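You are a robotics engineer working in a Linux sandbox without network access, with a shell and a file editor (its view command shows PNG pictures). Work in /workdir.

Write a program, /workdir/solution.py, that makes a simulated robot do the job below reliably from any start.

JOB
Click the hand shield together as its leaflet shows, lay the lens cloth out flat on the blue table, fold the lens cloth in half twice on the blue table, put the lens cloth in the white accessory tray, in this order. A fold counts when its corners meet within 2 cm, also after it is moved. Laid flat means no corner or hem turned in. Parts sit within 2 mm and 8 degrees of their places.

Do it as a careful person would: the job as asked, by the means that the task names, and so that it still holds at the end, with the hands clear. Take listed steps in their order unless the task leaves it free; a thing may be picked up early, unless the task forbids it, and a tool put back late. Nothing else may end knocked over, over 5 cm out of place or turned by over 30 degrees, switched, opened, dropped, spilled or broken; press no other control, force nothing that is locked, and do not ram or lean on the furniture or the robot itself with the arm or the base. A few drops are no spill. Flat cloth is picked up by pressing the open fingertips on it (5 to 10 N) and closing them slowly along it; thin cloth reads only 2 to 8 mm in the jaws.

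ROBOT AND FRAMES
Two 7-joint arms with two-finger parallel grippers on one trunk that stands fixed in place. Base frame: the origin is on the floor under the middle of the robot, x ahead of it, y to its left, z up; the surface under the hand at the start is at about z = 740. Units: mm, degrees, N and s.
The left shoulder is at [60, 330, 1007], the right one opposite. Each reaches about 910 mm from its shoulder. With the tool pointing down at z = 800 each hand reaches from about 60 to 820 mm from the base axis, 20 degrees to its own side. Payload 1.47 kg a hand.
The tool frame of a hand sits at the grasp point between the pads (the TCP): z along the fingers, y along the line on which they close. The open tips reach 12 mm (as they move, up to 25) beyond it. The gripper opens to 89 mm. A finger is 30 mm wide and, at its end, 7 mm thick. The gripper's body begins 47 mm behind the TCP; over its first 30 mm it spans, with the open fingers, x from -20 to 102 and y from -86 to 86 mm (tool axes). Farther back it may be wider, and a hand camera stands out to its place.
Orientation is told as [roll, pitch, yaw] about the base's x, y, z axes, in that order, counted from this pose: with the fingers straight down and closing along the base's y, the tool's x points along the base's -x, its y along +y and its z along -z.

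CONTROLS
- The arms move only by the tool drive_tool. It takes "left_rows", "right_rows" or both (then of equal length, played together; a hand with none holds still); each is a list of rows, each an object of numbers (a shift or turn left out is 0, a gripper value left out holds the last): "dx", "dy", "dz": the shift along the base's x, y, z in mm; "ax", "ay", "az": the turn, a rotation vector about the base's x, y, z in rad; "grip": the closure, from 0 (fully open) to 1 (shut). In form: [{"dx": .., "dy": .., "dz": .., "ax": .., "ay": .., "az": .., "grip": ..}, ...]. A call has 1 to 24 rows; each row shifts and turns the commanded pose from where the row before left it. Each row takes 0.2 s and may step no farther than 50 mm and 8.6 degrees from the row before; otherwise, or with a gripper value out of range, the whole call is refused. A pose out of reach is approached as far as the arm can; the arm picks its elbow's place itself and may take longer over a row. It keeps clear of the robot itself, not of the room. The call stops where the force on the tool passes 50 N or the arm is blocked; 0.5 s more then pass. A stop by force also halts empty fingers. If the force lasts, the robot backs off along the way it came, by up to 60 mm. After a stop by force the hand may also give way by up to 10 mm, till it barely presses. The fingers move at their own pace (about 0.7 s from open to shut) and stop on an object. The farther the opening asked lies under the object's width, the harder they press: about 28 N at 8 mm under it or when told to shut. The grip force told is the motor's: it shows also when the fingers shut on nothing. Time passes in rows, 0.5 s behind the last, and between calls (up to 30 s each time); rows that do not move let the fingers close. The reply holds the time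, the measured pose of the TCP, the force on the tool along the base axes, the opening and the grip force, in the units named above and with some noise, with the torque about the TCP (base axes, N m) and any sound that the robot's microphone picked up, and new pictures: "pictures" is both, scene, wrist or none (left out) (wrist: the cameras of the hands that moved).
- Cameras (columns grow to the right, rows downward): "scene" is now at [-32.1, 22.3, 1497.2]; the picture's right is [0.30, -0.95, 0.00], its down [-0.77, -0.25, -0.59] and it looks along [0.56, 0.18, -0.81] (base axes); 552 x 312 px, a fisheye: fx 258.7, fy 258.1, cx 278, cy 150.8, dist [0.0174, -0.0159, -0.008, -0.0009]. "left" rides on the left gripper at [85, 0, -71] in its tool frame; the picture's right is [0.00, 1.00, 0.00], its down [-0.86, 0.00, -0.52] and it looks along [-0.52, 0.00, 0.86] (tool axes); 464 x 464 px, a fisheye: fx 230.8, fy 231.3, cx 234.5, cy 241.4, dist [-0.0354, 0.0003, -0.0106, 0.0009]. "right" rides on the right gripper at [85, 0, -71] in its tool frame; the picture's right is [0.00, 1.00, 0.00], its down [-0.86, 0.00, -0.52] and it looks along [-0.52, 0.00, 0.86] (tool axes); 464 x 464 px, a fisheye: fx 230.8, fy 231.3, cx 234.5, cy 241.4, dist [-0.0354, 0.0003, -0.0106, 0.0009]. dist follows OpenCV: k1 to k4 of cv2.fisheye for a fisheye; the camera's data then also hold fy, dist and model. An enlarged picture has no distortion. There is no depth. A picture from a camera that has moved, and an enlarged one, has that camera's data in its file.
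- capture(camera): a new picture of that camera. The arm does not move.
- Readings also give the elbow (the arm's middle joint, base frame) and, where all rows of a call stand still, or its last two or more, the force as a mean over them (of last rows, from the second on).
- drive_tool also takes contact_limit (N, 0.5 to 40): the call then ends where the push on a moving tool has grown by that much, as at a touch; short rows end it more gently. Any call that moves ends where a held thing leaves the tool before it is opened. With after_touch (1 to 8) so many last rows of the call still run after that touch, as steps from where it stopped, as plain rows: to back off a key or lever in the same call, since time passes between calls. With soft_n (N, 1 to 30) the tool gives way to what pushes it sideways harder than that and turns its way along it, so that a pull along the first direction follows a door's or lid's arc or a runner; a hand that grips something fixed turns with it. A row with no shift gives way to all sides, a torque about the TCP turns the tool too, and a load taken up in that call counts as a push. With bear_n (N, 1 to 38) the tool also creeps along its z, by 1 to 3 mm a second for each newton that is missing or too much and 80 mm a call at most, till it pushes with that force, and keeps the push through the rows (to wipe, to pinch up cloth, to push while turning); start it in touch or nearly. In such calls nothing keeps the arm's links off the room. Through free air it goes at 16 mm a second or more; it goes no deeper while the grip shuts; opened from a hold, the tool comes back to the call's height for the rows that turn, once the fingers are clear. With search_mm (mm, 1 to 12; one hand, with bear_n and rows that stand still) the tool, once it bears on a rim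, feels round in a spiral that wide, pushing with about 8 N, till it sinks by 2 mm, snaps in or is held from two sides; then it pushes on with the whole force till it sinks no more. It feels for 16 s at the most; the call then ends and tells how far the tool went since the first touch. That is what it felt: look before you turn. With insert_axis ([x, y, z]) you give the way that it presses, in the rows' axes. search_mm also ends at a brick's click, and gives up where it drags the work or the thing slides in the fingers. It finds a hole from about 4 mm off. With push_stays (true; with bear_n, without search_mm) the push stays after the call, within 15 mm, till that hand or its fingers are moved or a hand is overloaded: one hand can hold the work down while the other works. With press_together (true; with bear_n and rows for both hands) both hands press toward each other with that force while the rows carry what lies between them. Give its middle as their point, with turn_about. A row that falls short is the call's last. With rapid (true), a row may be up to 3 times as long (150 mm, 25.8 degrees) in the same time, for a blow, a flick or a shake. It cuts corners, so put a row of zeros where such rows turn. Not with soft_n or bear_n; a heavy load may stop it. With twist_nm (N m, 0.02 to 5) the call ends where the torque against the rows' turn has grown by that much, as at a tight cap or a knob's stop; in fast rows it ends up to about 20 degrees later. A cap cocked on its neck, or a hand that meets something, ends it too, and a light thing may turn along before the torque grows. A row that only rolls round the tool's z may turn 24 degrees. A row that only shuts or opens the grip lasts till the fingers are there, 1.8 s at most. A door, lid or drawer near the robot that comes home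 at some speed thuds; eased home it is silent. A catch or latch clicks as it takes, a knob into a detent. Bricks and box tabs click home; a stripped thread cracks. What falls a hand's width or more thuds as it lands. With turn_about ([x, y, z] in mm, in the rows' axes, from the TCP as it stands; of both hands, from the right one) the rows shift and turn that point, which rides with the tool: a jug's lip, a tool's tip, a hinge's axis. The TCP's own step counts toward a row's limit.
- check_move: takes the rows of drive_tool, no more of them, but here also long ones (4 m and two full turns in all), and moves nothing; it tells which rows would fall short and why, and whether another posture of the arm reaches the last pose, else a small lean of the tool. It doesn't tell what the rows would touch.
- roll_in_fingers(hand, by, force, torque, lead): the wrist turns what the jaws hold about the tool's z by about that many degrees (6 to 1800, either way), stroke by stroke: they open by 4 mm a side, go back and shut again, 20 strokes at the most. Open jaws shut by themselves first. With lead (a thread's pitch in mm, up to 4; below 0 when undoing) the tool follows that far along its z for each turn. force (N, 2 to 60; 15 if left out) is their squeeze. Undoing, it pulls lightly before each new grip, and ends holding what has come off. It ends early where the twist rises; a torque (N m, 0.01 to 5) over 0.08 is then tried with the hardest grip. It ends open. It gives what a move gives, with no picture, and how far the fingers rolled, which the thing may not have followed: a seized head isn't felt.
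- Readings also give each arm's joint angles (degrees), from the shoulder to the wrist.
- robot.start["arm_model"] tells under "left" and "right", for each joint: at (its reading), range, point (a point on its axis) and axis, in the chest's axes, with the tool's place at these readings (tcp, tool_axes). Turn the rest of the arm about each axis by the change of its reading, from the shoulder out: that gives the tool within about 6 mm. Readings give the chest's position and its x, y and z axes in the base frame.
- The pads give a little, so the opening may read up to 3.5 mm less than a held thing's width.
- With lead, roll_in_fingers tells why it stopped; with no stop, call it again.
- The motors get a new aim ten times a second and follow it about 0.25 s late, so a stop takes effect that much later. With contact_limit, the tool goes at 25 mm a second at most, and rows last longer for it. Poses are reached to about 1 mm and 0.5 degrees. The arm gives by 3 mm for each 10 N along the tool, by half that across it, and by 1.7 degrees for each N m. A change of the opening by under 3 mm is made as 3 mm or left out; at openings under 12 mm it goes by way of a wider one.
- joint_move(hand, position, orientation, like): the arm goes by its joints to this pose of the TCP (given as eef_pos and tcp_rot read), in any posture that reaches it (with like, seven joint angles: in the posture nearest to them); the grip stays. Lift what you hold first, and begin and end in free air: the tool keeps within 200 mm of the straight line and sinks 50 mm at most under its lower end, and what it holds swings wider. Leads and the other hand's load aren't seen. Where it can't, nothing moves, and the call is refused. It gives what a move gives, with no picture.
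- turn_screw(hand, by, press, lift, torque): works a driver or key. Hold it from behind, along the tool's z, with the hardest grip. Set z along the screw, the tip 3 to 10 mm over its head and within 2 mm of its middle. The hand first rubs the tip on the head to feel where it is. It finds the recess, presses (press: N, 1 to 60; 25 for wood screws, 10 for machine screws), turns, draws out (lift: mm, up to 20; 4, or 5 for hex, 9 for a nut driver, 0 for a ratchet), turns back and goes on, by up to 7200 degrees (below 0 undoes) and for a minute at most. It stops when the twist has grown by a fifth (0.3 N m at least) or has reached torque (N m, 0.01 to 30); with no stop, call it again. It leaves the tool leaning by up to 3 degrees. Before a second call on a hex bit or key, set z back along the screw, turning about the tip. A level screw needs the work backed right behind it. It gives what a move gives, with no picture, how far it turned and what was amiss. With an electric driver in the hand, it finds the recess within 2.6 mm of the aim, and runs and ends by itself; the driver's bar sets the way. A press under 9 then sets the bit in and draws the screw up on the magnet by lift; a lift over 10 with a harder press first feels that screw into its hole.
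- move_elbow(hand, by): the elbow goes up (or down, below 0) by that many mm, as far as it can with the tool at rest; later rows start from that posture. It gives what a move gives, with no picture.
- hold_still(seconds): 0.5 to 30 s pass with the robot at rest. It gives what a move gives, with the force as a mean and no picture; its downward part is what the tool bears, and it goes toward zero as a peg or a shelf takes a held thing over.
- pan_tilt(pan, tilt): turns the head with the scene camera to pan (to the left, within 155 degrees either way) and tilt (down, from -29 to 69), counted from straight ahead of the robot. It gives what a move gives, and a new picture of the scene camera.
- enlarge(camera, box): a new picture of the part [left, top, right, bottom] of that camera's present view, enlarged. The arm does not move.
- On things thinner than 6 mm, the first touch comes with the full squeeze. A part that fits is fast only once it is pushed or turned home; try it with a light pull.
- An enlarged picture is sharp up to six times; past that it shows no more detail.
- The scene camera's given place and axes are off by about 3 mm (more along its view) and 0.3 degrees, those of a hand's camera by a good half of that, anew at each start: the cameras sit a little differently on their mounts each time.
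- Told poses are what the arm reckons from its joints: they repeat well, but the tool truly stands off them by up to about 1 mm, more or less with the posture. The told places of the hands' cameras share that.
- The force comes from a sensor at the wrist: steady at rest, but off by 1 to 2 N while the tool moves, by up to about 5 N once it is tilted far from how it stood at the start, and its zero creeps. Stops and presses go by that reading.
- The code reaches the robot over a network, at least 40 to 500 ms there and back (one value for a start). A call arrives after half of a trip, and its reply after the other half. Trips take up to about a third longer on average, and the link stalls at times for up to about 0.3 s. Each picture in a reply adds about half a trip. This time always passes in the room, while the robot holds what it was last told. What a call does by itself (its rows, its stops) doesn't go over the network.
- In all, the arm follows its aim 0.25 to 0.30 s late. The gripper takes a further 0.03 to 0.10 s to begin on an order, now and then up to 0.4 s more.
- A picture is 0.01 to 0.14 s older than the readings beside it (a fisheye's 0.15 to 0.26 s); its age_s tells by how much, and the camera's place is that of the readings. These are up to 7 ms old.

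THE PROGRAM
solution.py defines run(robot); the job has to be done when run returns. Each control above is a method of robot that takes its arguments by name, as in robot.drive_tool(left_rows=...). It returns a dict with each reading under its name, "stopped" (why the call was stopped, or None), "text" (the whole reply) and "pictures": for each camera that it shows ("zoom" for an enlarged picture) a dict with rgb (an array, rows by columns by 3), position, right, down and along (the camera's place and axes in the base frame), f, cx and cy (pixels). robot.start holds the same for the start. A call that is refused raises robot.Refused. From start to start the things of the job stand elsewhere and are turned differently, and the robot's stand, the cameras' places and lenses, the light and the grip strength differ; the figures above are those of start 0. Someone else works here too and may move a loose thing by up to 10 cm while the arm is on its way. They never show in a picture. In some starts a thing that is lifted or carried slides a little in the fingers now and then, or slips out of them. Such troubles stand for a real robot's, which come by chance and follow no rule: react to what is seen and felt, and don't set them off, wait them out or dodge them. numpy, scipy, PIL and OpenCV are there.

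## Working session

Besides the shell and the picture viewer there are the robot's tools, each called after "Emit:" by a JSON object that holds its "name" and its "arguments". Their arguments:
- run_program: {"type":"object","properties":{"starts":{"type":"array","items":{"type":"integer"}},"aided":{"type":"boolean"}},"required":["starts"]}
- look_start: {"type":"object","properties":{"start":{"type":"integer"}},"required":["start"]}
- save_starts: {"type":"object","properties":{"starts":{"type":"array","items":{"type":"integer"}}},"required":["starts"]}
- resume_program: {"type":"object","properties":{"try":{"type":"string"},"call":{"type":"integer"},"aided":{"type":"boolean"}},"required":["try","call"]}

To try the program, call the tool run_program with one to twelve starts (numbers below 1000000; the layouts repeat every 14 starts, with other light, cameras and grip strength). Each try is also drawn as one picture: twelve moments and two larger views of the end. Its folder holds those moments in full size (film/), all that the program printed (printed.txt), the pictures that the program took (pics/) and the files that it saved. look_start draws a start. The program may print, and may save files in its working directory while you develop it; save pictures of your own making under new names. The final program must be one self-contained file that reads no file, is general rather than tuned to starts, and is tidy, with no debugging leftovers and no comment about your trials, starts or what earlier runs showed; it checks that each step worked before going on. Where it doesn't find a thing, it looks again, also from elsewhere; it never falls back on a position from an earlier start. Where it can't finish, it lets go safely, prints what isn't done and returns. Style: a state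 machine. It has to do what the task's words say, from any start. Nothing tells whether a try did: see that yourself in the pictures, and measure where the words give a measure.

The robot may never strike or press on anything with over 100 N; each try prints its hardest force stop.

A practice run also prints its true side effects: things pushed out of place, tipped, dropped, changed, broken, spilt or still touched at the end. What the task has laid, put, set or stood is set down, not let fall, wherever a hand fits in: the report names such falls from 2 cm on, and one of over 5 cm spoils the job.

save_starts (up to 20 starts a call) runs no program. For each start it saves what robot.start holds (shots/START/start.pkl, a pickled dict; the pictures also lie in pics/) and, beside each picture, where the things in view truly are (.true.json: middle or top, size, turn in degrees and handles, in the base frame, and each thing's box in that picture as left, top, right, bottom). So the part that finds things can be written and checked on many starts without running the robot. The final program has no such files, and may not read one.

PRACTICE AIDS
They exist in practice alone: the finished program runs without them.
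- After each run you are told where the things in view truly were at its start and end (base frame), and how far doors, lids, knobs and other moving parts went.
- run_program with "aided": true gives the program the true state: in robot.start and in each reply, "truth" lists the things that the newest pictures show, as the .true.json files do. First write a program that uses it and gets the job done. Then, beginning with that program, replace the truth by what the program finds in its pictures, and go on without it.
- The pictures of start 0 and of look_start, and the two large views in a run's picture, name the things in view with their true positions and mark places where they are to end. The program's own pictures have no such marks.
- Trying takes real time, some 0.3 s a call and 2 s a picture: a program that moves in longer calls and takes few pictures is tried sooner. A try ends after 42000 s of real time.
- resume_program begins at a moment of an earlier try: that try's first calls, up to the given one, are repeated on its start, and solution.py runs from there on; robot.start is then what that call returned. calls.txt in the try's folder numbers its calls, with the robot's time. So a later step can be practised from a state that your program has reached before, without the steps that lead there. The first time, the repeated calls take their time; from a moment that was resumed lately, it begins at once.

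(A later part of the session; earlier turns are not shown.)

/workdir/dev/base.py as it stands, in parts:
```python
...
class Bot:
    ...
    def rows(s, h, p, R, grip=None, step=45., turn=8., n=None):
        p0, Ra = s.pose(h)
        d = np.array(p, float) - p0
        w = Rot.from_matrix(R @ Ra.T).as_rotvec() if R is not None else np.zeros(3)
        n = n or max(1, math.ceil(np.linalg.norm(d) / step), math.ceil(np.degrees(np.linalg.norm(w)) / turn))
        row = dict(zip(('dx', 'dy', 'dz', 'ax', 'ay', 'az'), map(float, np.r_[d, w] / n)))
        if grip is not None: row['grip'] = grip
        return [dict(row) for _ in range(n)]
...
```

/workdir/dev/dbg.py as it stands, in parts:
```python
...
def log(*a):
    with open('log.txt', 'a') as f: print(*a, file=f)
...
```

View /workdir/pics/m.png

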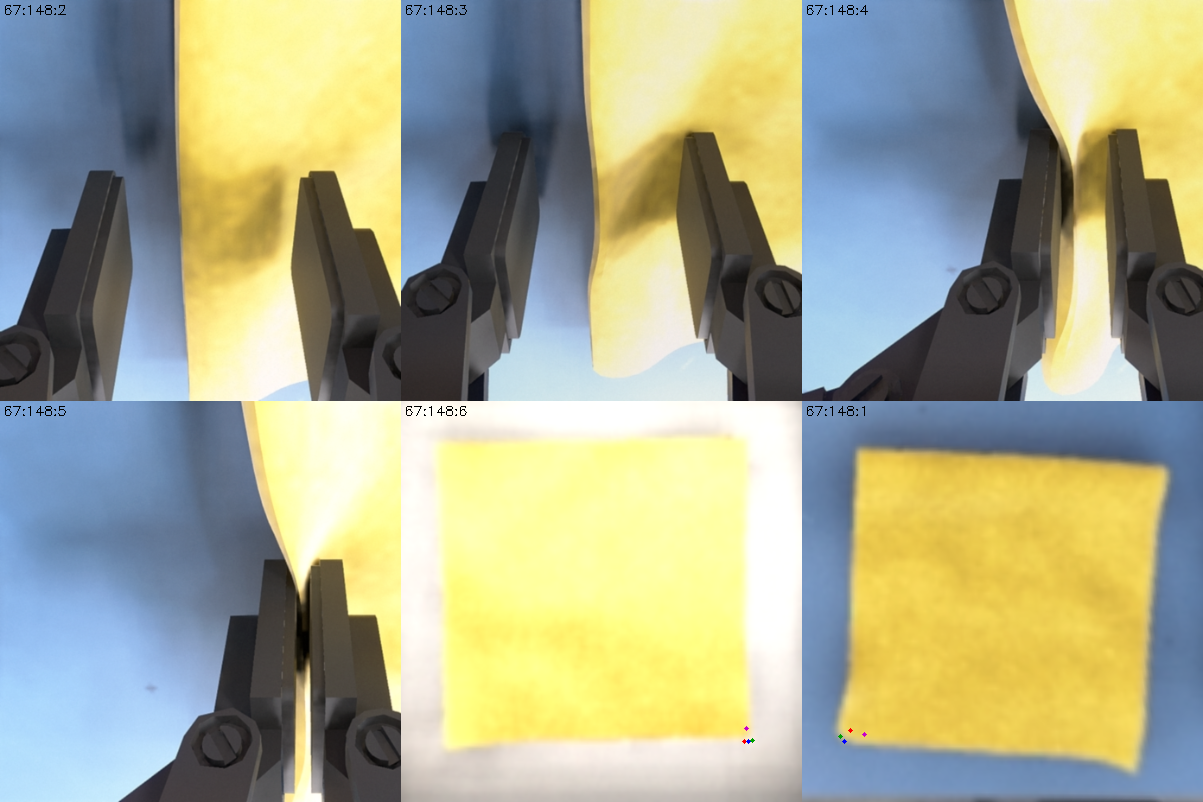

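```bash
cd /workdir; cat > dev/v72.py <<'E'
import json, glob, sys, numpy as np
np.set_printoptions(suppress=True, precision=1, linewidth=250)
L = np.linalg.norm; rows = {}
def add(n, v): rows.setdefault(n, []).append(np.ravel(v)); return str(np.round(np.ravel(v)).astype(int).tolist()).replace(', ', ',')
for f in sorted(glob.glob(f'/workdir/runs/{sys.argv[1]}_start*/fold.jsonl')):
    s = f.split('start')[1].split('/')[0]; cur = {}; n = 0
    for l in open(f):
        r = json.loads(l); r['k'] = np.array(r['k']); cur[r['tag']] = r
        if r['tag'] == 'flat': n = 0
        if r['tag'] == 'shifted': n += 1
        if r['tag'] == 'packet' and 'laid' in cur:
            P, T, W, D, S, H = (cur[t]['k'] for t in ('packet', 'taken', 'lower_left', 'laid', 'strip', 'shifted'))
            if max(L(a - b) for a in P for b in P) > 40: continue
            seen = np.array(cur['lower_left']['seen']); tip = np.array(cur['laid']['tips'][1]); tip0 = np.array(cur['taken']['tips'][1]); c = np.array(cur['strip']['rect']); U = (c[3] - c[0]) / L(c[3] - c[0]); A = np.array([U, [-U[1], U[0]]])
            c = np.array(cur['taken']['rect']); slant = np.degrees(np.arctan2(*(c[3] - c[0])[::-1]))
            print(s, int(r['t']), 'n', n, cur['taken']['w'], 'sl %2.0f' % slant, 'strip n', add('strip near', A @ (S[2] - S[0])[:2]), 'f', add('strip far', A @ (S[3] - S[1])[:2]), '| shf', add('shift Tn', H[0]), add('shift Ln', H[2]), 'f', add('shift far', (H[3] - H[1])[:2]),
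                  '| low f', add('low far', (W[3] - W[1])), 'mean-seen', add('bottom-seen', P[[1, 3], :2].mean(0) - seen), 'moved', add('moved', (P - W)[[1, 3], :2].mean(0)),
                  '| top-tip', add('top-tip', P[[0, 2], :2].mean(0) - tip[:2]), 'at grasp', add('grasp', H[[0, 2], :2].mean(0) - tip0[:2]), 'tip-seen', add('tip-seen', tip[:2] - seen), '| n', add('near', P[2] - P[0]), 'f', add('far', P[3] - P[1]), 'T-B', add('T-B', P[[0, 2], :2].mean(0) - P[[1, 3], :2].mean(0)))
for n, v in rows.items(): print('%-12s' % n, np.mean(v, 0), np.std(v, 0))
X = {n: np.array(v) for n, v in rows.items()}
for a in (0, 1): print('corr top-tip ~ tip-seen', np.corrcoef(X['top-tip'][:, a], X['tip-seen'][:, a])[0, 1], ' ~grasp', np.corrcoef(X['top-tip'][:, a], X['grasp'][:, a])[0, 1], 'far~stripfar', np.corrcoef(X['far'][:, a], X['strip far'][:, a])[0, 1], 'near~strip near', np.corrcoef(X['near'][:, a], X['strip near'][:, a])[0, 1])
E
python3 dev/v72.py 066
```

```text
173 1132 n 1 [2.1, 2.1] sl  3 strip n [0,-1] f [4,-2] | shf [-35,178,-3] [-32,177,-12] f [4,-1] | low f [-2,5,0] mean-seen [8,1] moved [0,2] | top-tip [-6,19] at grasp [-5,20] tip-seen [2,-17] | n [-3,0,-9] f [-4,2,0] T-B [-12,1]
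174 625 n 1 [2.0, 2.0] sl  1 strip n [-3,-5] f [2,2] | shf [-31,182,-5] [-31,175,-12] f [2,2] | low f [-6,-11,6] mean-seen [2,-9] moved [-5,-6] | top-tip [-7,10] at grasp [-2,15] tip-seen [4,-17] | n [-1,-4,-8] f [-6,-12,0] T-B [-6,2]
174 1555 n 1 [2.0, 2.3] sl  2 strip n [-7,-5] f [-3,-2] | shf [-30,182,-4] [-30,175,-18] f [-3,-2] | low f [0,-13,13] mean-seen [7,-7] moved [-8,-4] | top-tip [-5,15] at grasp [-1,17] tip-seen [3,-17] | n [-7,-6,-9] f [-5,-11,-1] T-B [-8,4]
175 784 n 1 [2.4, 2.4] sl  1 strip n [4,-1] f [4,-11] | shf [-35,182,-4] [-31,179,-6] f [4,-12] | low f [-6,-10,0] mean-seen [2,-6] moved [-4,-4] | top-tip [-2,23] at grasp [-5,20] tip-seen [4,-17] | n [-1,-4,-6] f [-6,-10,0] T-B [0,12]
176 450 n 1 [1.9, 1.9] sl  2 strip n [-12,-1] f [-6,3] | shf [-28,182,1] [-24,178,-26] f [-5,2] | low f [-2,-7,2] mean-seen [2,-7] moved [-3,-4] | top-tip [-4,20] at grasp [3,19] tip-seen [4,-17] | n [-8,-4,-4] f [-2,-6,0] T-B [-2,9]
176 986 n 1 [1.9, 2.4] sl  1 strip n [6,-3] f [5,-13] | shf [-32,181,-12] [-28,179,-9] f [5,-13] | low f [-5,-6,0] mean-seen [4,-2] moved [-5,-6] | top-tip [-4,17] at grasp [-1,20] tip-seen [3,-17] | n [1,-2,-1] f [-5,-6,0] T-B [-5,2]
176 1461 n 1 [1.9, 1.9] sl  2 strip n [-6,-5] f [-1,-5] | shf [-32,178,-6] [-32,173,-16] f [-1,-5] | low f [0,-8,6] mean-seen [3,-4] moved [-4,-1] | top-tip [-8,17] at grasp [-3,16] tip-seen [3,-17] | n [-4,-3,-6] f [-2,-6,1] T-B [-8,4]
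177 461 n 1 [2.0, 2.0] sl  1 strip n [-1,-7] f [0,-1] | shf [-33,179,-5] [-28,173,-13] f [0,0] | low f [-9,-13,10] mean-seen [5,-10] moved [-2,-2] | top-tip [-4,16] at grasp [-2,16] tip-seen [2,-17] | n [0,-4,0] f [-13,-14,0] T-B [-6,9]
177 910 n 1 [2.0, 2.8] sl  1 strip n [3,-2] f [7,-6] | shf [-35,181,-5] [-30,180,-7] f [8,-6] | low f [-7,-8,4] mean-seen [4,-1] moved [0,0] | top-tip [-2,17] at grasp [-4,20] tip-seen [2,-17] | n [1,-1,-5] f [-8,-8,4] T-B [-4,0]
177 1390 n 1 [2.0, 2.0] sl  2 strip n [-7,-5] f [-5,1] | shf [-28,179,-4] [-31,174,-15] f [-5,1] | low f [0,-5,3] mean-seen [3,-2] moved [-2,-2] | top-tip [-2,20] at grasp [-1,17] tip-seen [3,-17] | n [-6,0,-5] f [-1,-6,1] T-B [-2,5]
177 1692 n 1 [2.0, 2.0] sl  2 strip n [-5,-5] f [-4,-2] | shf [-33,178,0] [-29,174,-15] f [-4,-3] | low f [-4,-11,-3] mean-seen [5,-4] moved [0,0] | top-tip [-1,21] at grasp [-2,15] tip-seen [3,-17] | n [1,1,-11] f [-4,-11,-2] T-B [-4,7]
178 1448 n 1 [2.1, 2.1] sl  1 strip n [-10,3] f [-4,-8] | shf [-28,177,-9] [-35,178,-15] f [-4,-8] | low f [3,-10,10] mean-seen [7,-3] moved [-2,2] | top-tip [-3,19] at grasp [-2,15] tip-seen [4,-17] | n [-10,-2,-3] f [1,-8,3] T-B [-6,5]
179 715 n 1 [1.9, 1.9] sl  2 strip n [9,4] f [6,-9] | shf [-38,170,1] [-28,174,-4] f [7,-8] | low f [-13,-7,-9] mean-seen [13,-4] moved [-2,1] | top-tip [5,24] at grasp [-4,19] tip-seen [4,-17] | n [4,0,-3] f [-14,-9,-7] T-B [-5,10]
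179 1791 n 1 [1.9, 1.9] sl  1 strip n [6,-1] f [10,-9] | shf [-36,180,-1] [-28,178,-7] f [11,-9] | low f [-6,-12,1] mean-seen [2,-9] moved [-4,-6] | top-tip [-4,18] at grasp [-3,19] tip-seen [1,-17] | n [4,-3,-10] f [-7,-13,0] T-B [-4,10]
180 1774 n 1 [2.0, 2.0] sl  2 strip n [-1,-2] f [3,-4] | shf [-32,176,-1] [-29,173,-10] f [3,-4] | low f [-2,-5,5] mean-seen [4,2] moved [0,0] | top-tip [-5,13] at grasp [-1,15] tip-seen [2,-17] | n [2,-1,-11] f [-2,-4,1] T-B [-8,-6]
181 1010 n 1 [2.6, 1.9] sl  2 strip n [-3,0] f [-2,-4] | shf [-24,181,-19] [-25,181,-24] f [-2,-3] | low f [2,-9,12] mean-seen [6,-1] moved [-1,2] | top-tip [-9,7] at grasp [4,19] tip-seen [4,-17] | n [0,0,-1] f [0,-6,5] T-B [-11,-9]
181 1749 n 1 [2.6, 2.6] sl  1 strip n [-3,-7] f [-10,2] | shf [-29,181,-4] [-30,175,-11] f [-9,2] | low f [3,-5,3] mean-seen [7,-3] moved [-1,0] | top-tip [-1,18] at grasp [-1,17] tip-seen [2,-17] | n [-4,-5,0] f [1,-5,2] T-B [-6,4]
182 676 n 1 [2.0, 2.0] sl  2 strip n [-4,-3] f [-4,0] | shf [-30,180,-10] [-27,176,-21] f [-4,0] | low f [-3,-12,7] mean-seen [6,-5] moved [-3,-2] | top-tip [-6,16] at grasp [1,17] tip-seen [6,-17] | n [-7,-7,-4] f [-5,-11,-2] T-B [-6,4]
182 1072 n 2 [2.0, 2.0] sl  1 strip n [-7,3] f [2,0] | shf [-27,177,1] [-33,177,-4] f [2,0] | low f [-1,-3,1] mean-seen [1,1] moved [0,0] | top-tip [0,18] at grasp [-1,17] tip-seen [-1,-17] | n [-6,3,-5] f [-1,-3,0] T-B [-2,0]
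182 1573 n 1 [2.0, 2.0] sl  1 strip n [-10,-4] f [-13,4] | shf [-30,182,-3] [-25,176,-23] f [-12,4] | low f [-7,-10,-8] mean-seen [0,-7] moved [-6,2] | top-tip [-2,19] at grasp [2,18] tip-seen [6,-17] | n [-11,-7,-8] f [-8,-16,-6] T-B [4,10]
183 1148 n 1 [1.9, 1.9] sl  2 strip n [-2,0] f [7,-4] | shf [-34,179,-4] [-27,178,-19] f [7,-2] | low f [-2,0,2] mean-seen [9,3] moved [-1,0] | top-tip [-6,17] at grasp [-2,18] tip-seen [4,-17] | n [-2,-1,-9] f [-2,0,0] T-B [-11,-4]
strip near   [-2.5 -2.2] [5.4 3.1]
strip far    [-0.1 -3.3] [5.7 4.5]
shift Tn     [-31.5 179.3  -4.6] [3.4 2.7 4.7]
shift Ln     [-29.3 176.3 -13.7] [2.7 2.3 6.3]
shift far    [ 0.2 -3.1] [5.7 4.6]
low far      [-3.2 -7.6  3.1] [4.  4.4 5.6]
bottom-seen  [ 4.7 -3.6] [3.  3.7]
moved        [-2.6 -1.2] [2.1 2.5]
top-tip      [-3.6 17.4] [3.  3.8]
grasp        [-1.6 17.6] [2.2 1.8]
tip-seen     [  3.  -17.2] [1.5 0. ]
near         [-2.7 -2.4 -5.6] [4.3 2.6 3.4]
far          [-4.4 -7.8 -0. ] [4.  4.4 2.7]
T-B          [-5.3  3.8] [3.6 5.4]
corr top-tip ~ tip-seen -0.22990264648590222  ~grasp -0.34281223775286485 far~stripfar -0.3352893677456834 near~strip near 0.8526405578219397
corr top-tip ~ tip-seen 0.1665792235131814  ~grasp 0.23169469048663013 far~stripfar -0.04506938856917044 near~strip near 0.4931464411602527
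```

```bash
cd /workdir; cat > dev/flow3.py <<'E'
import glob, sys, re
short = dict(SPREAD_CLOTH='S', LAY_BACK='L', TURN_CLOTH='T', SLIDE_CLOTH='sl', FOLD_ONCE='F1', SHIFT_STRIP='sh', TAKE_STRIP='tk', FOLD_AGAIN='F2', STOW_CLOTH='ST', MAKE_ROOM='room', RETURN_TRAY='ret')
why = {'no corner': 'nc', 'more than': 'mt', 'still doubled': 'db', 'too close': 'cl', 'not caught': 'miss', 'left the tool': 'slip', 'slipped': 'slip', 'blocked': 'blk'}
for f in sorted(glob.glob(f'/workdir/runs/{sys.argv[1]}_start*/log.txt')):
    out = []; last = None
    for l in open(f):
        if l.startswith('=='):
            n, t = l.split()[1:3]; last = n
            if n in short: out.append(short[n] + (t[1:].join('()') if n in ('FOLD_ONCE', 'MAKE_ROOM', 'RETURN_TRAY') else ''))
        elif l.startswith('!!') and out: out[-1] += '!' + next((v for k, v in why.items() if k in l), 'x')
        elif l.startswith('  shape') and last == 'JUDGE_CLOTH' and out:
            a = float(l.split()[3]); m = re.search(r'size \[\s*([\d.]+)\s+([\d.]+).*misfit \[(.*)\]', l)
            out.append('[%.2f%s]' % (a, ' %dx%d %s' % (float(m[1]), float(m[2]), ','.join(x.rstrip('.') for x in m[3].split())) if m and a > .6 else '') if a > .45 else '')
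    print(f.split('start')[1][:3], ' '.join(x for x in out if x), '\n')
E
python3 dev/flow3.py 066
```

```text
172 room(212) S!mt S!mt S S!db S S!cl S S!mt S S [0.79 243x292 15,5,10] sl [0.79 243x293 16,6,10] L [0.64 207x282 23,11,6] sl [0.94 297x287 19,10,5] L [0.63 202x287 27,18,7] sl [0.90 288x285 26,14,7] T [0.82 266x279 19,14,17] sl [0.85 264x289 17,7,14] L [0.60] sl [0.87 289x277 34,16,10] T [0.77 259x264 3,6,15] sl [0.78 260x264 4,4,20] L [0.54] sl [0.77 265x261 18,9,9] ret(1650) 

173 room(352) S [0.81 265x270 6,5,17] sl [0.81 261x275 8,7,12] L [0.64 210x275 9,7,3] sl [0.91 299x276 19,8,9] T [0.95 291x290 10,3,11] sl [0.94 287x293 10,2,10] L [0.60] sl [0.92 294x286 43,22,7] T [0.85 278x280 36,13,9] sl [0.92 291x292 45,20,4] L [0.65 208x288 42,21,8] sl [0.94 298x289 42,17,4] T [0.94 291x288 8,6,12] sl [0.95 289x297 6,3,5] S!mt S [0.89 266x295 13,5,27] sl [0.88 266x296 13,6,27] L [0.71 219x289 5,5,3] sl [0.96 296x290 8,7,4] F1(1043) sh tk F2 ST S!mt S S!mt S!mt S [0.77 245x283 22,16,24] sl [0.77 244x287 20,17,11] L [0.70 213x292 11,4,7] sl [0.97 296x293 5,1,3] F1(1605)!miss [0.53] ret(1637) 

174 room(224) S!nc S!nc S [0.83 253x294 3,3,4] sl [0.82 254x292 5,5,4] L [0.68 208x293 6,4,3] sl [0.96 297x291 9,4,4] F1(530) sh tk F2 ST!x S!miss S!nc S [0.80 250x289 20,9,15] sl [0.80 251x288 21,10,15] L [0.69 215x292 28,4,3] sl [0.95 297x291 23,5,6] L [0.55] sl [0.92 296x287 35,21,4] T [0.90 277x292 19,7,18] sl [0.90 277x292 20,7,17] sl [0.93 284x297 25,5,7] L [0.64 212x271 19,12,17] sl [0.91 291x284 23,6,5] sl [0.93 287x293 25,6,6] L [0.62 201x287 28,18,9] sl [0.92 290x287 32,17,7] T [0.81 265x274 26,11,36] sl [0.84 262x285 24,14,37] sl [0.85 263x292 23,11,35] S [0.81 252x290 7,4,9] sl [0.82 252x290 7,4,9] sl [0.81 251x291 6,4,7] L [0.67 207x292 10,4,6] sl [0.95 295x287 7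,3,5] F1(1456) sh tk F2 ST ret(1597) 

175 room(200) S!mt S [0.74 264x250 44,29,34] L [0.70 221x287 19,13,4] sl [0.95 297x290 28,10,5] L [0.66 217x278 23,18,14] sl [0.94 297x288 36,18,8] sl [0.94 290x295 34,18,6] sl [0.94 290x295 34,18,6] sl [0.94 290x295 34,18,7] T [0.92 293x285 17,15,9] sl [0.92 293x285 17,15,10] sl [0.92 293x284 15,15,11] sl [0.92 291x286 17,15,9] sl [0.92 291x287 15,15,7] L [0.67 209x290 10,3,2] sl [0.68 213x291 12,5,3] sl [0.96 297x291 11,8,3] F1(685) sh tk F2 ST!x S [0.47] S!mt S!db S!cl S!cl S [0.70 258x242 9,7,8] L [0.53] sl [0.75 293x238 34,21,7] T [0.73 227x288 6,8,17] sl [0.82 258x285 9,5,20] sl [0.82 258x285 10,6,20] sl [0.83 256x289 11,6,21] sl [0.83 257x289 12,7,21] L [0.64 203x290 13,16,8] sl [0.89 284x287 22,15,8] L [0.66 208x290 20,17,7] sl [0.89 282x286 22,12,9] T [0.73 252x256 5,14,21] sl [0.73 255x255 7,15,21] sl [0.76 268x253 11,8,16] L [0.63 215x259 5,2,8] sl [0.87 299x258 12,4,20] sl [0.85 294x258 13,2,19] sl ret(1770) 

176 room(173) S [0.75 254x262 9,4,30] L [0.67 207x293 12,11,6] sl [0.95 296x289 8,7,7] F1(359) sh tk F2 ST S!db S!mt S S [0.80 245x293 22,14,21] sl [0.79 246x290 21,13,20] L [0.63 192x291 14,7,8] sl [0.96 297x291 7,3,3] F1(892) sh tk F2 ST!x S!mt S!mt S!mt S [0.76 241x285 19,4,8] sl [0.75 242x281 21,4,7] L [0.62 193x289 13,9,8] sl [0.95 297x288 7,6,6] F1(1370) sh tk F2 ST ret(1496) 

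177 room(186) S [0.82 251x295 11,5,4] L [0.71 221x292 8,5,6] sl [0.96 300x290 9,11,5] sl [0.96 296x291 8,4,4] F1(373) sh tk F2 ST S!nc S!db S!nc S [0.82 254x291 11,4,11] sl [0.82 253x293 10,5,11] L [0.65 206x287 10,7,7] sl [0.96 297x289 9,4,6] F1(812) sh tk F2 ST S!db S S [0.86 265x292 31,3,5] L [0.68 208x293 7,3,3] sl [0.96 297x293 5,5,2] F1(1302) sh tk F2 ST!x S [0.79 262x270 10,7,28] sl [0.84 264x285 11,4,8] L [0.72 220x293 4,3,2] sl [0.96 298x291 7,2,3] F1(1600) sh tk F2 ST!x ret(1736) 

178 room(266) S!db S [0.85 265x288 16,7,7] sl [0.85 262x294 25,7,4] L [0.68 208x292 10,3,3] sl [0.97 297x292 12,3,4] L [0.69 211x291 13,5,6] sl [0.96 297x291 14,4,5] T!slip S!blk S [0.73 253x256 9,5,13] L [0.62 211x264 11,5,11] sl [0.86 297x260 12,5,9] T [0.86 277x277 17,9,14] sl [0.90 278x293 14,16,9] L [0.67 209x288 10,4,7] sl [0.93 294x286 15,7,6] sl [0.93 287x292 16,7,5] L [0.69 217x287 13,5,8] sl [0.95 297x287 17,7,7] T [0.80 267x275 24,22,27] sl [0.83 267x279 13,8,21] L [0.60] sl [0.84 272x282 26,7,6] S [0.76 278x250 36,19,29] sl [0.79 286x252 32,14,25] L [0.69 215x285 5,4,9] sl [0.96 297x290 9,5,4] F1(1354) sh tk F2 ST!x S!nc S!nc S!nc ret(1614) 

179 room(218) S!mt S!mt S!cl S [0.82 250x293 11,3,16] sl [0.81 250x290 10,2,11] L [0.67 205x294 9,5,4] sl [0.97 298x292 8,5,5] F1(625) sh tk F2 ST!x S!miss S!miss S!nc S!nc S [0.78 241x291 14,2,3] L [0.62 207x264 8,6,25] sl [0.96 296x291 15,4,2] L [0.68 210x293 11,4,6] sl [0.96 297x291 18,6,2] T [0.93 290x288 10,5,7] F1(1130) sh tk F2!x S!mt S [0.67 240x254 14,7,5] L [0.60] sl [0.85 296x257 6,3,4] T [0.78 246x280 11,6,18] L [0.63 193x291 5,2,8] sl [0.86 266x290 10,4,8] L [0.58] sl [0.86 266x290 8,3,7] T [0.87 288x277 14,21,13] sl [0.89 287x284 20,18,11] L [0.64 200x287 10,4,6] sl [0.95 297x288 9,6,5] F1(1704) sh tk F2 ST!x ret(1832)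 

180 room(180) S [0.85 289x264 9,8,14] L [0.61 212x263 21,7,6] sl [0.84 298x254 15,4,9] T [0.81 251x291 12,11,12] sl [0.87 268x291 7,6,10] L [0.63 194x290 5,8,9] sl [0.87 271x291 19,11,8] L [0.64 194x291 7,3,10] sl [0.85 268x287 19,10,5] T!slip S!nc S!nc S!miss S [0.68 249x239 10,6,23] sl [0.69 255x238 10,6,19] L [0.63 220x256 11,4,9] sl [0.85 296x256 14,4,8] T [0.78 248x280 11,5,17] sl [0.85 261x289 9,3,9] sl [0.86 261x292 10,3,8] L [0.63 193x294 11,3,9] sl [0.86 267x291 11,3,7] L [0.63 192x292 9,3,11] sl [0.86 266x290 9,3,7] T [0.71 264x237 13,5,20] L [0.55] sl [0.78 276x250 10,7,14] sl [0.76 273x244 9,5,16] S [0.61 235x225 21,11,47] L [0.50] sl [0.70 287x218 15,17,16] T [0.61 221x250 29,18,37] sl [0.72 248x258 21,13,23] L [0.50] sl [0.75 274x249 32,12,10] T [0.73 256x254 18,10,36] sl [0.78 265x259 13,10,34] sl [0.80 275x261 14,11,21] L [0.59] sl [0.84 293x260 30,14,9] T [0.73 247x271 33,18,24] sl [0.80 261x277 32,17,12] S [0.74 266x247 11,1,28] L [0.70 224x279 12,7,6] sl [0.98 303x292 9,6,6] sl [0.97 298x292 9,4,5] F1(1687) sh tk F2 ST!x ret(1813) 

181 room(182) S [0.85 256x295 8,3,12] sl [0.85 255x294 8,3,13] L [0.69 211x295 7,4,3] sl [0.97 299x291 8,7,3] sl [0.96 291x297 9,3,5] L [0.62 196x289 30,16,8] sl [0.87 273x288 22,14,11] T [0.83 288x262 14,13,13] sl [0.87 285x278 18,12,10] L [0.61 204x272 13,9,8] sl [0.89 296x273 21,9,8] T [0.94 290x288 10,4,12] sl [0.95 289x294 10,4,10] L [0.63 194x291 8,4,8] sl [0.86 266x290 11,3,7] S!db S!mt S [0.77 278x251 33,21,20] sl [0.79 283x253 29,19,18] L [0.72 220x292 13,6,8] sl [0.97 298x293 5,2,3] F1(923) sh tk F2 ST!x S!cl S!nc S [0.69 259x235 20,13,34] L [0.47] S [0.59] S!cl [0.49] S!nc S [0.78 259x275 14,15,11] sl [0.79 261x279 21,13,6] L [0.71 219x290 7,4,6] sl [0.97 297x290 6,2,5] F1(1663) sh tk F2 ST!x ret(1784) 

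182 room(305) S!miss S [0.87 266x292 12,5,19] L [0.67 207x291 6,2,4] sl [0.95 296x288 7,3,4] F1(583) sh tk F2 ST!x S!slip S [0.83 253x293 13,8,14] L [0.69 210x294 6,3,3] sl [0.96 296x292 7,3,4] F1(940) sh tk sh tk F2 ST S!nc S S [0.83 279x267 20,18,16] sl [0.84 279x270 26,16,14] L [0.65 201x292 13,8,10] sl [0.96 296x290 7,3,4] F1(1478) sh tk F2 ST!x ret(1617) 

183 room(246) S [0.68 235x260 17,12,32] L [0.60] sl [0.88 296x268 27,10,11] T [0.91 279x292 10,9,19] sl [0.94 286x294 7,5,10] L [0.68 207x294 7,7,4] sl [0.96 297x292 11,12,3] L [0.56] sl [0.80 280x254 20,9,13] T [0.71 241x260 3,3,16] sl [0.76 262x257 3,3,17] L [0.58] sl [0.82 265x274 11,4,15] S!mt S [0.83 253x292 15,3,10] L [0.59] sl [0.97 297x291 5,2,5] F1(1042) sh tk F2 ST S!miss S!db S [0.80 293x242 8,6,14] sl [0.85 294x255 13,7,27] L [0.61 210x260 12,7,11] sl [0.91 299x271 21,11,18] T [0.86 267x288 13,7,16] sl [0.88 270x294 8,5,9] L [0.64 203x289 14,10,9] sl [0.90 284x288 22,14,7] L [0.64 205x288 16,10,8] sl [0.89 282x288 19,11,8] T [0.86 289x266 10,4,4] L [0.66 220x274 18,9,9] sl ret(1773) 
```

```bash
cd /workdir; for s in 173 179 183; do echo == $s; grep -v '^t[0-9]' runs/066_start$s/log.txt | sed -n '1,/MAKE_ROOM/p' | grep -B9 -A7 'not in sight' | cut -c1-170; done; for s in $(seq 172 183); do grep MAKE_ROOM runs/066_start$s/log.txt | head -1; done | tr '\n' ' '
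```

```text
== 173
    fit grip socket [545.2  60.  753.3] yaw -0.7 moved [ 0.35 -1.14  0.  ] [0. 0. 0.] share 0.99
    locate black grip [434.5  55.9 771.3] yaw 89.4 tilt 0.0 share 1.00
    locate black grip [ 440.5 -170.2  769.7] yaw 24.6 tilt 29.5 share 0.84
    locate black grip [634.6  58.  788.6] yaw -86.6 tilt 97.8 share 0.56
    locate black grip [566.2 296.6 722.9] yaw 71.2 tilt 98.2 share 0.54
  pic 024_find cover[645,59,766]y-90t0 green[645,59,763]y-90t0 cover[645,59,760]y-91t0 glass[645,59,774]y89t0 shield[433,-38,771]y-1t0 shield[599,59,766]y-91t0
    locate black grip [439.   43.2 771.3] yaw -91.1 tilt 0.0 share 0.40
  pic 025_find cover[645,59,766]y-90t0 green[645,59,763]y-90t0 cover[645,59,760]y-91t0 glass[645,59,774]y89t0 shield[433,-38,771]y-1t0 shield[599,59,766]y-91t0
    locate black grip [ 453.4 -183.4  784.7] yaw -178.9 tilt 88.5 share 0.46
!! the black grip is not in sight
== CLEAR_HANDS t182
== SURVEY_BOARD t187
  pic 026_survey cover[645,59,766]y-90t0 green[645,59,763]y-90t0 cover[645,59,760]y-91t0 glass[645,59,774]y89t0 shield[433,-38,771]y-1t0 shield[599,59,766]y-91t0
    fit red shell [598.6  59.5 753.3] yaw -0.6 moved [-3.75  1.49  0.  ] [ 0.   0.  -0.6] share 0.99
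    fit red shell [606.9  59.4 753.3] yaw 179.4 moved [-4.51 -1.41  0.  ] [ 0.   0.  -0.6] share 0.90
    fit window holder [646.   61.7 753.3] yaw 89.4 moved [ 2.74 -1.37  0.  ] [0. 0. 0.] share 0.53
    fit grip socket [546.5  60.3 753.3] yaw -0.6 moved [1.94 0.3  0.  ] [0. 0. 0.] share 1.00
== 179
    fit grip socket [544.    6.1 753.2] yaw 0.1 moved [0.13 1.47 0.  ] [0. 0. 0.] share 1.00
    locate black grip [433.4   5.7 771.2] yaw 90.7 tilt 0.0 share 0.92
    locate black grip [ 454.7 -214.7  828.4] yaw -125.9 tilt 17.6 share 0.73
    locate black grip [ 641.2 -213.6  784.9] yaw 175.9 tilt 28.0 share 0.58
    locate black grip [ 567.6 -196.8  804.8] yaw 174.3 tilt 11.4 share 0.54
  pic 020_find cover[645,6,760]y-90t0 green[645,6,763]y-90t0 cover[645,6,766]y-90t0 glass[644,6,774]y-90t0 shield[440,51,771]y1t0 shield[598,6,766]y-90t0
    locate black grip [420.1  14.8 796.5] yaw -90.3 tilt 97.8 share 0.54
  pic 021_find cover[645,6,760]y-90t0 green[645,6,763]y-90t0 cover[645,6,766]y-90t0 glass[644,6,774]y-90t0 shield[440,51,771]y1t0 shield[598,6,766]y-90t0
    locate black grip [ 399.3 -246.9  764.2] yaw -90.0 tilt 90.0 share 0.19
!! the black grip is not in sight
== CLEAR_HANDS t156
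== SURVEY_BOARD t161
  pic 022_survey cover[645,6,760]y-90t0 green[645,6,763]y-90t0 cover[645,6,766]y-90t0 glass[644,6,774]y-90t0 shield[440,51,771]y1t0 shield[598,6,766]y-90t0
    fit red shell [602.5   5.5 753.2] yaw 179.7 moved [-3.71 -0.08  0.  ] [ 0.   0.  -0.3] share 0.91
    fit red shell [596.5   5.6 753.2] yaw -0.3 moved [-2.33  0.15  0.  ] [ 0.   0.  -0.3] share 0.99
    fit window holder [550.8   5.8 753.2] yaw -90.3 moved [-0.   -5.76  0.  ] [0. 0. 0.] share 0.01
    fit grip socket [658.5  12.6 753.2] yaw 179.7 moved [-1.95 -7.39  0.  ] [0. 0. 0.] share 0.24
== 183
    fit grip socket [546.6  57.4 756.6] yaw -0.3 moved [-0.89  1.66  0.  ] [0. 0. 0.] share 1.00
    locate black grip [436.4  57.3 774.6] yaw 90.4 tilt 0.0 share 0.96
    locate black grip [654.4  55.3 777.7] yaw 95.0 tilt 46.1 share 0.52
    locate black grip [ 638.6 -158.2  781.4] yaw -177.7 tilt 67.2 share 0.64
    locate black grip [733.1 116.6 767.6] yaw -88.4 tilt 90.0 share 0.52
  pic 020_find cover[646,56,760]y-91t0 green[646,56,763]y-91t0 cover[645,56,766]y-91t0 glass[645,56,774]y-90t0 shield[442,-20,771]y-3t0 shield[599,56,766]y-90t0
    locate black grip [446.7  52.5 767.3] yaw -95.1 tilt 12.7 share 0.44
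  pic 021_find cover[646,56,760]y-91t0 green[646,56,763]y-91t0 cover[645,56,766]y-91t0 glass[645,56,774]y-90t0 shield[442,-20,771]y-3t0 shield[599,56,766]y-90t0
    locate black grip [ 649.6 -160.7  774.6] yaw 179.4 tilt 0.0 share 0.29
!! the black grip is not in sight
== CLEAR_HANDS t178
== SURVEY_BOARD t184
  pic 022_survey cover[646,56,760]y-91t0 green[646,56,763]y-91t0 cover[645,56,766]y-91t0 glass[645,56,774]y-90t0 shield[442,-20,771]y-3t0 shield[599,56,766]y-90t0
    fit red shell [606.3  57.8 756.6] yaw 179.3 moved [-2.86  0.47  0.  ] [0.  0.  0.1] share 0.92
    fit red shell [600.   57.9 756.6] yaw -0.7 moved [-3.4  -0.47  0.  ] [0.  0.  0.1] share 1.00
    fit window holder [554.   58.4 756.6] yaw -90.7 moved [-0.   -6.35  0.  ] [0. 0. 0.] share 0.01
    fit grip socket [661.6  55.  756.6] yaw 179.3 moved [-1.35  2.1   0.  ] [0. 0. 0.] share 0.37
== MAKE_ROOM t212 == MAKE_ROOM t352 == MAKE_ROOM t224 == MAKE_ROOM t200 == MAKE_ROOM t173 == MAKE_ROOM t186 == MAKE_ROOM t266 == MAKE_ROOM t218 == MAKE_ROOM t180 == MAKE_ROOM t182 == MAKE_ROOM t305 == MAKE_ROOM t246 
```

```bash
cd /workdir; ls dev | head -150; wc dev/core.py dev/vis.py dev/asm.py dev/cloth0.py dev/tray.py dev/cloth.py dev/top.py; cat dev/mk.sh
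```

```text
a1.py
asm.py
asm_029.py
asm_only_032.py
base.py
c2.sh
cal.py
chk.py
cl.py
cl.sh
cl2.py
cl3.py
clear.py
cloth.py
cloth0.py
cloth0_037.py
cloth0_038.py
cloth0_044.py
cloth0_058.py
cloth0_064.py
cloth_038.py
cloth_044.py
cloth_058.py
cloth_064.py
core.py
core_029.py
core_037.py
core_old.py
dbg.py
e1.py
e10.py
e11.py
e12.py
e13.py
e14.py
e15.py
e16.py
e17.py
e18.py
e2.py
e20.py
e21.py
e22.py
e23.py
e24.py
e25.py
e26.py
e27.py
e28.py
e29.py
e3.py
e30.py
e31.py
e32.py
e33.py
e34.py
e4.py
e5.py
e6.py
e7.py
e8.py
e9.py
edges.py
f2.py
fake.py
flow.py
flow2.py
flow3.py
fold.py
fold_037.py
fx.py
home_in.txt
ident.py
ids.py
lab.py
lg.sh
mk.sh
mont.py
off.py
ov.py
pv.py
res.py
sh2.py
shape.py
sv.py
sv2.py
t1.py
t10.py
t11.py
t12.py
t13.py
t2.py
t20.py
t21.py
t22.py
t3.py
t30.py
t31.py
t4.py
t5.py
t6.py
t7.py
t8.py
t9.py
top.py
top_044.py
top_064.py
top_asm.py
tray.py
v1.py
v10.py
v11.py
v12.py
v13.py
v14.py
v15.py
v16.py
v17.py
v18.py
v19.py
v2.py
v20.py
v21.py
v22.py
v23.py
v24.py
v25.py
v26.py
v27.py
v28.py
v29.py
v3.py
v30.py
v31.py
v32.py
v33.py
v34.py
v35.py
v36.py
v4.py
v40.py
v41.py
v42.py
v43.py
v44.py
v45.py
v46.py
v47.py
v48.py
v49.py
   414   1780  15949 dev/core.py
   245   1486  11790 dev/vis.py
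   403   2473  20479 dev/asm.py
   343   2062  15832 dev/cloth0.py
    94    518   4197 dev/tray.py
   417   2965  23678 dev/cloth.py
   235    767   8613 dev/top.py
  2151  12051 100538 total
#!/bin/bash
# mk.sh [dev files...] : whole program, then the dev hooks and drivers
cd /workdir/dev; cat core.py vis.py asm.py cloth0.py tray.py cloth.py top.py "$@" > ../solution.py; python3 -m py_compile ../solution.py; date
```

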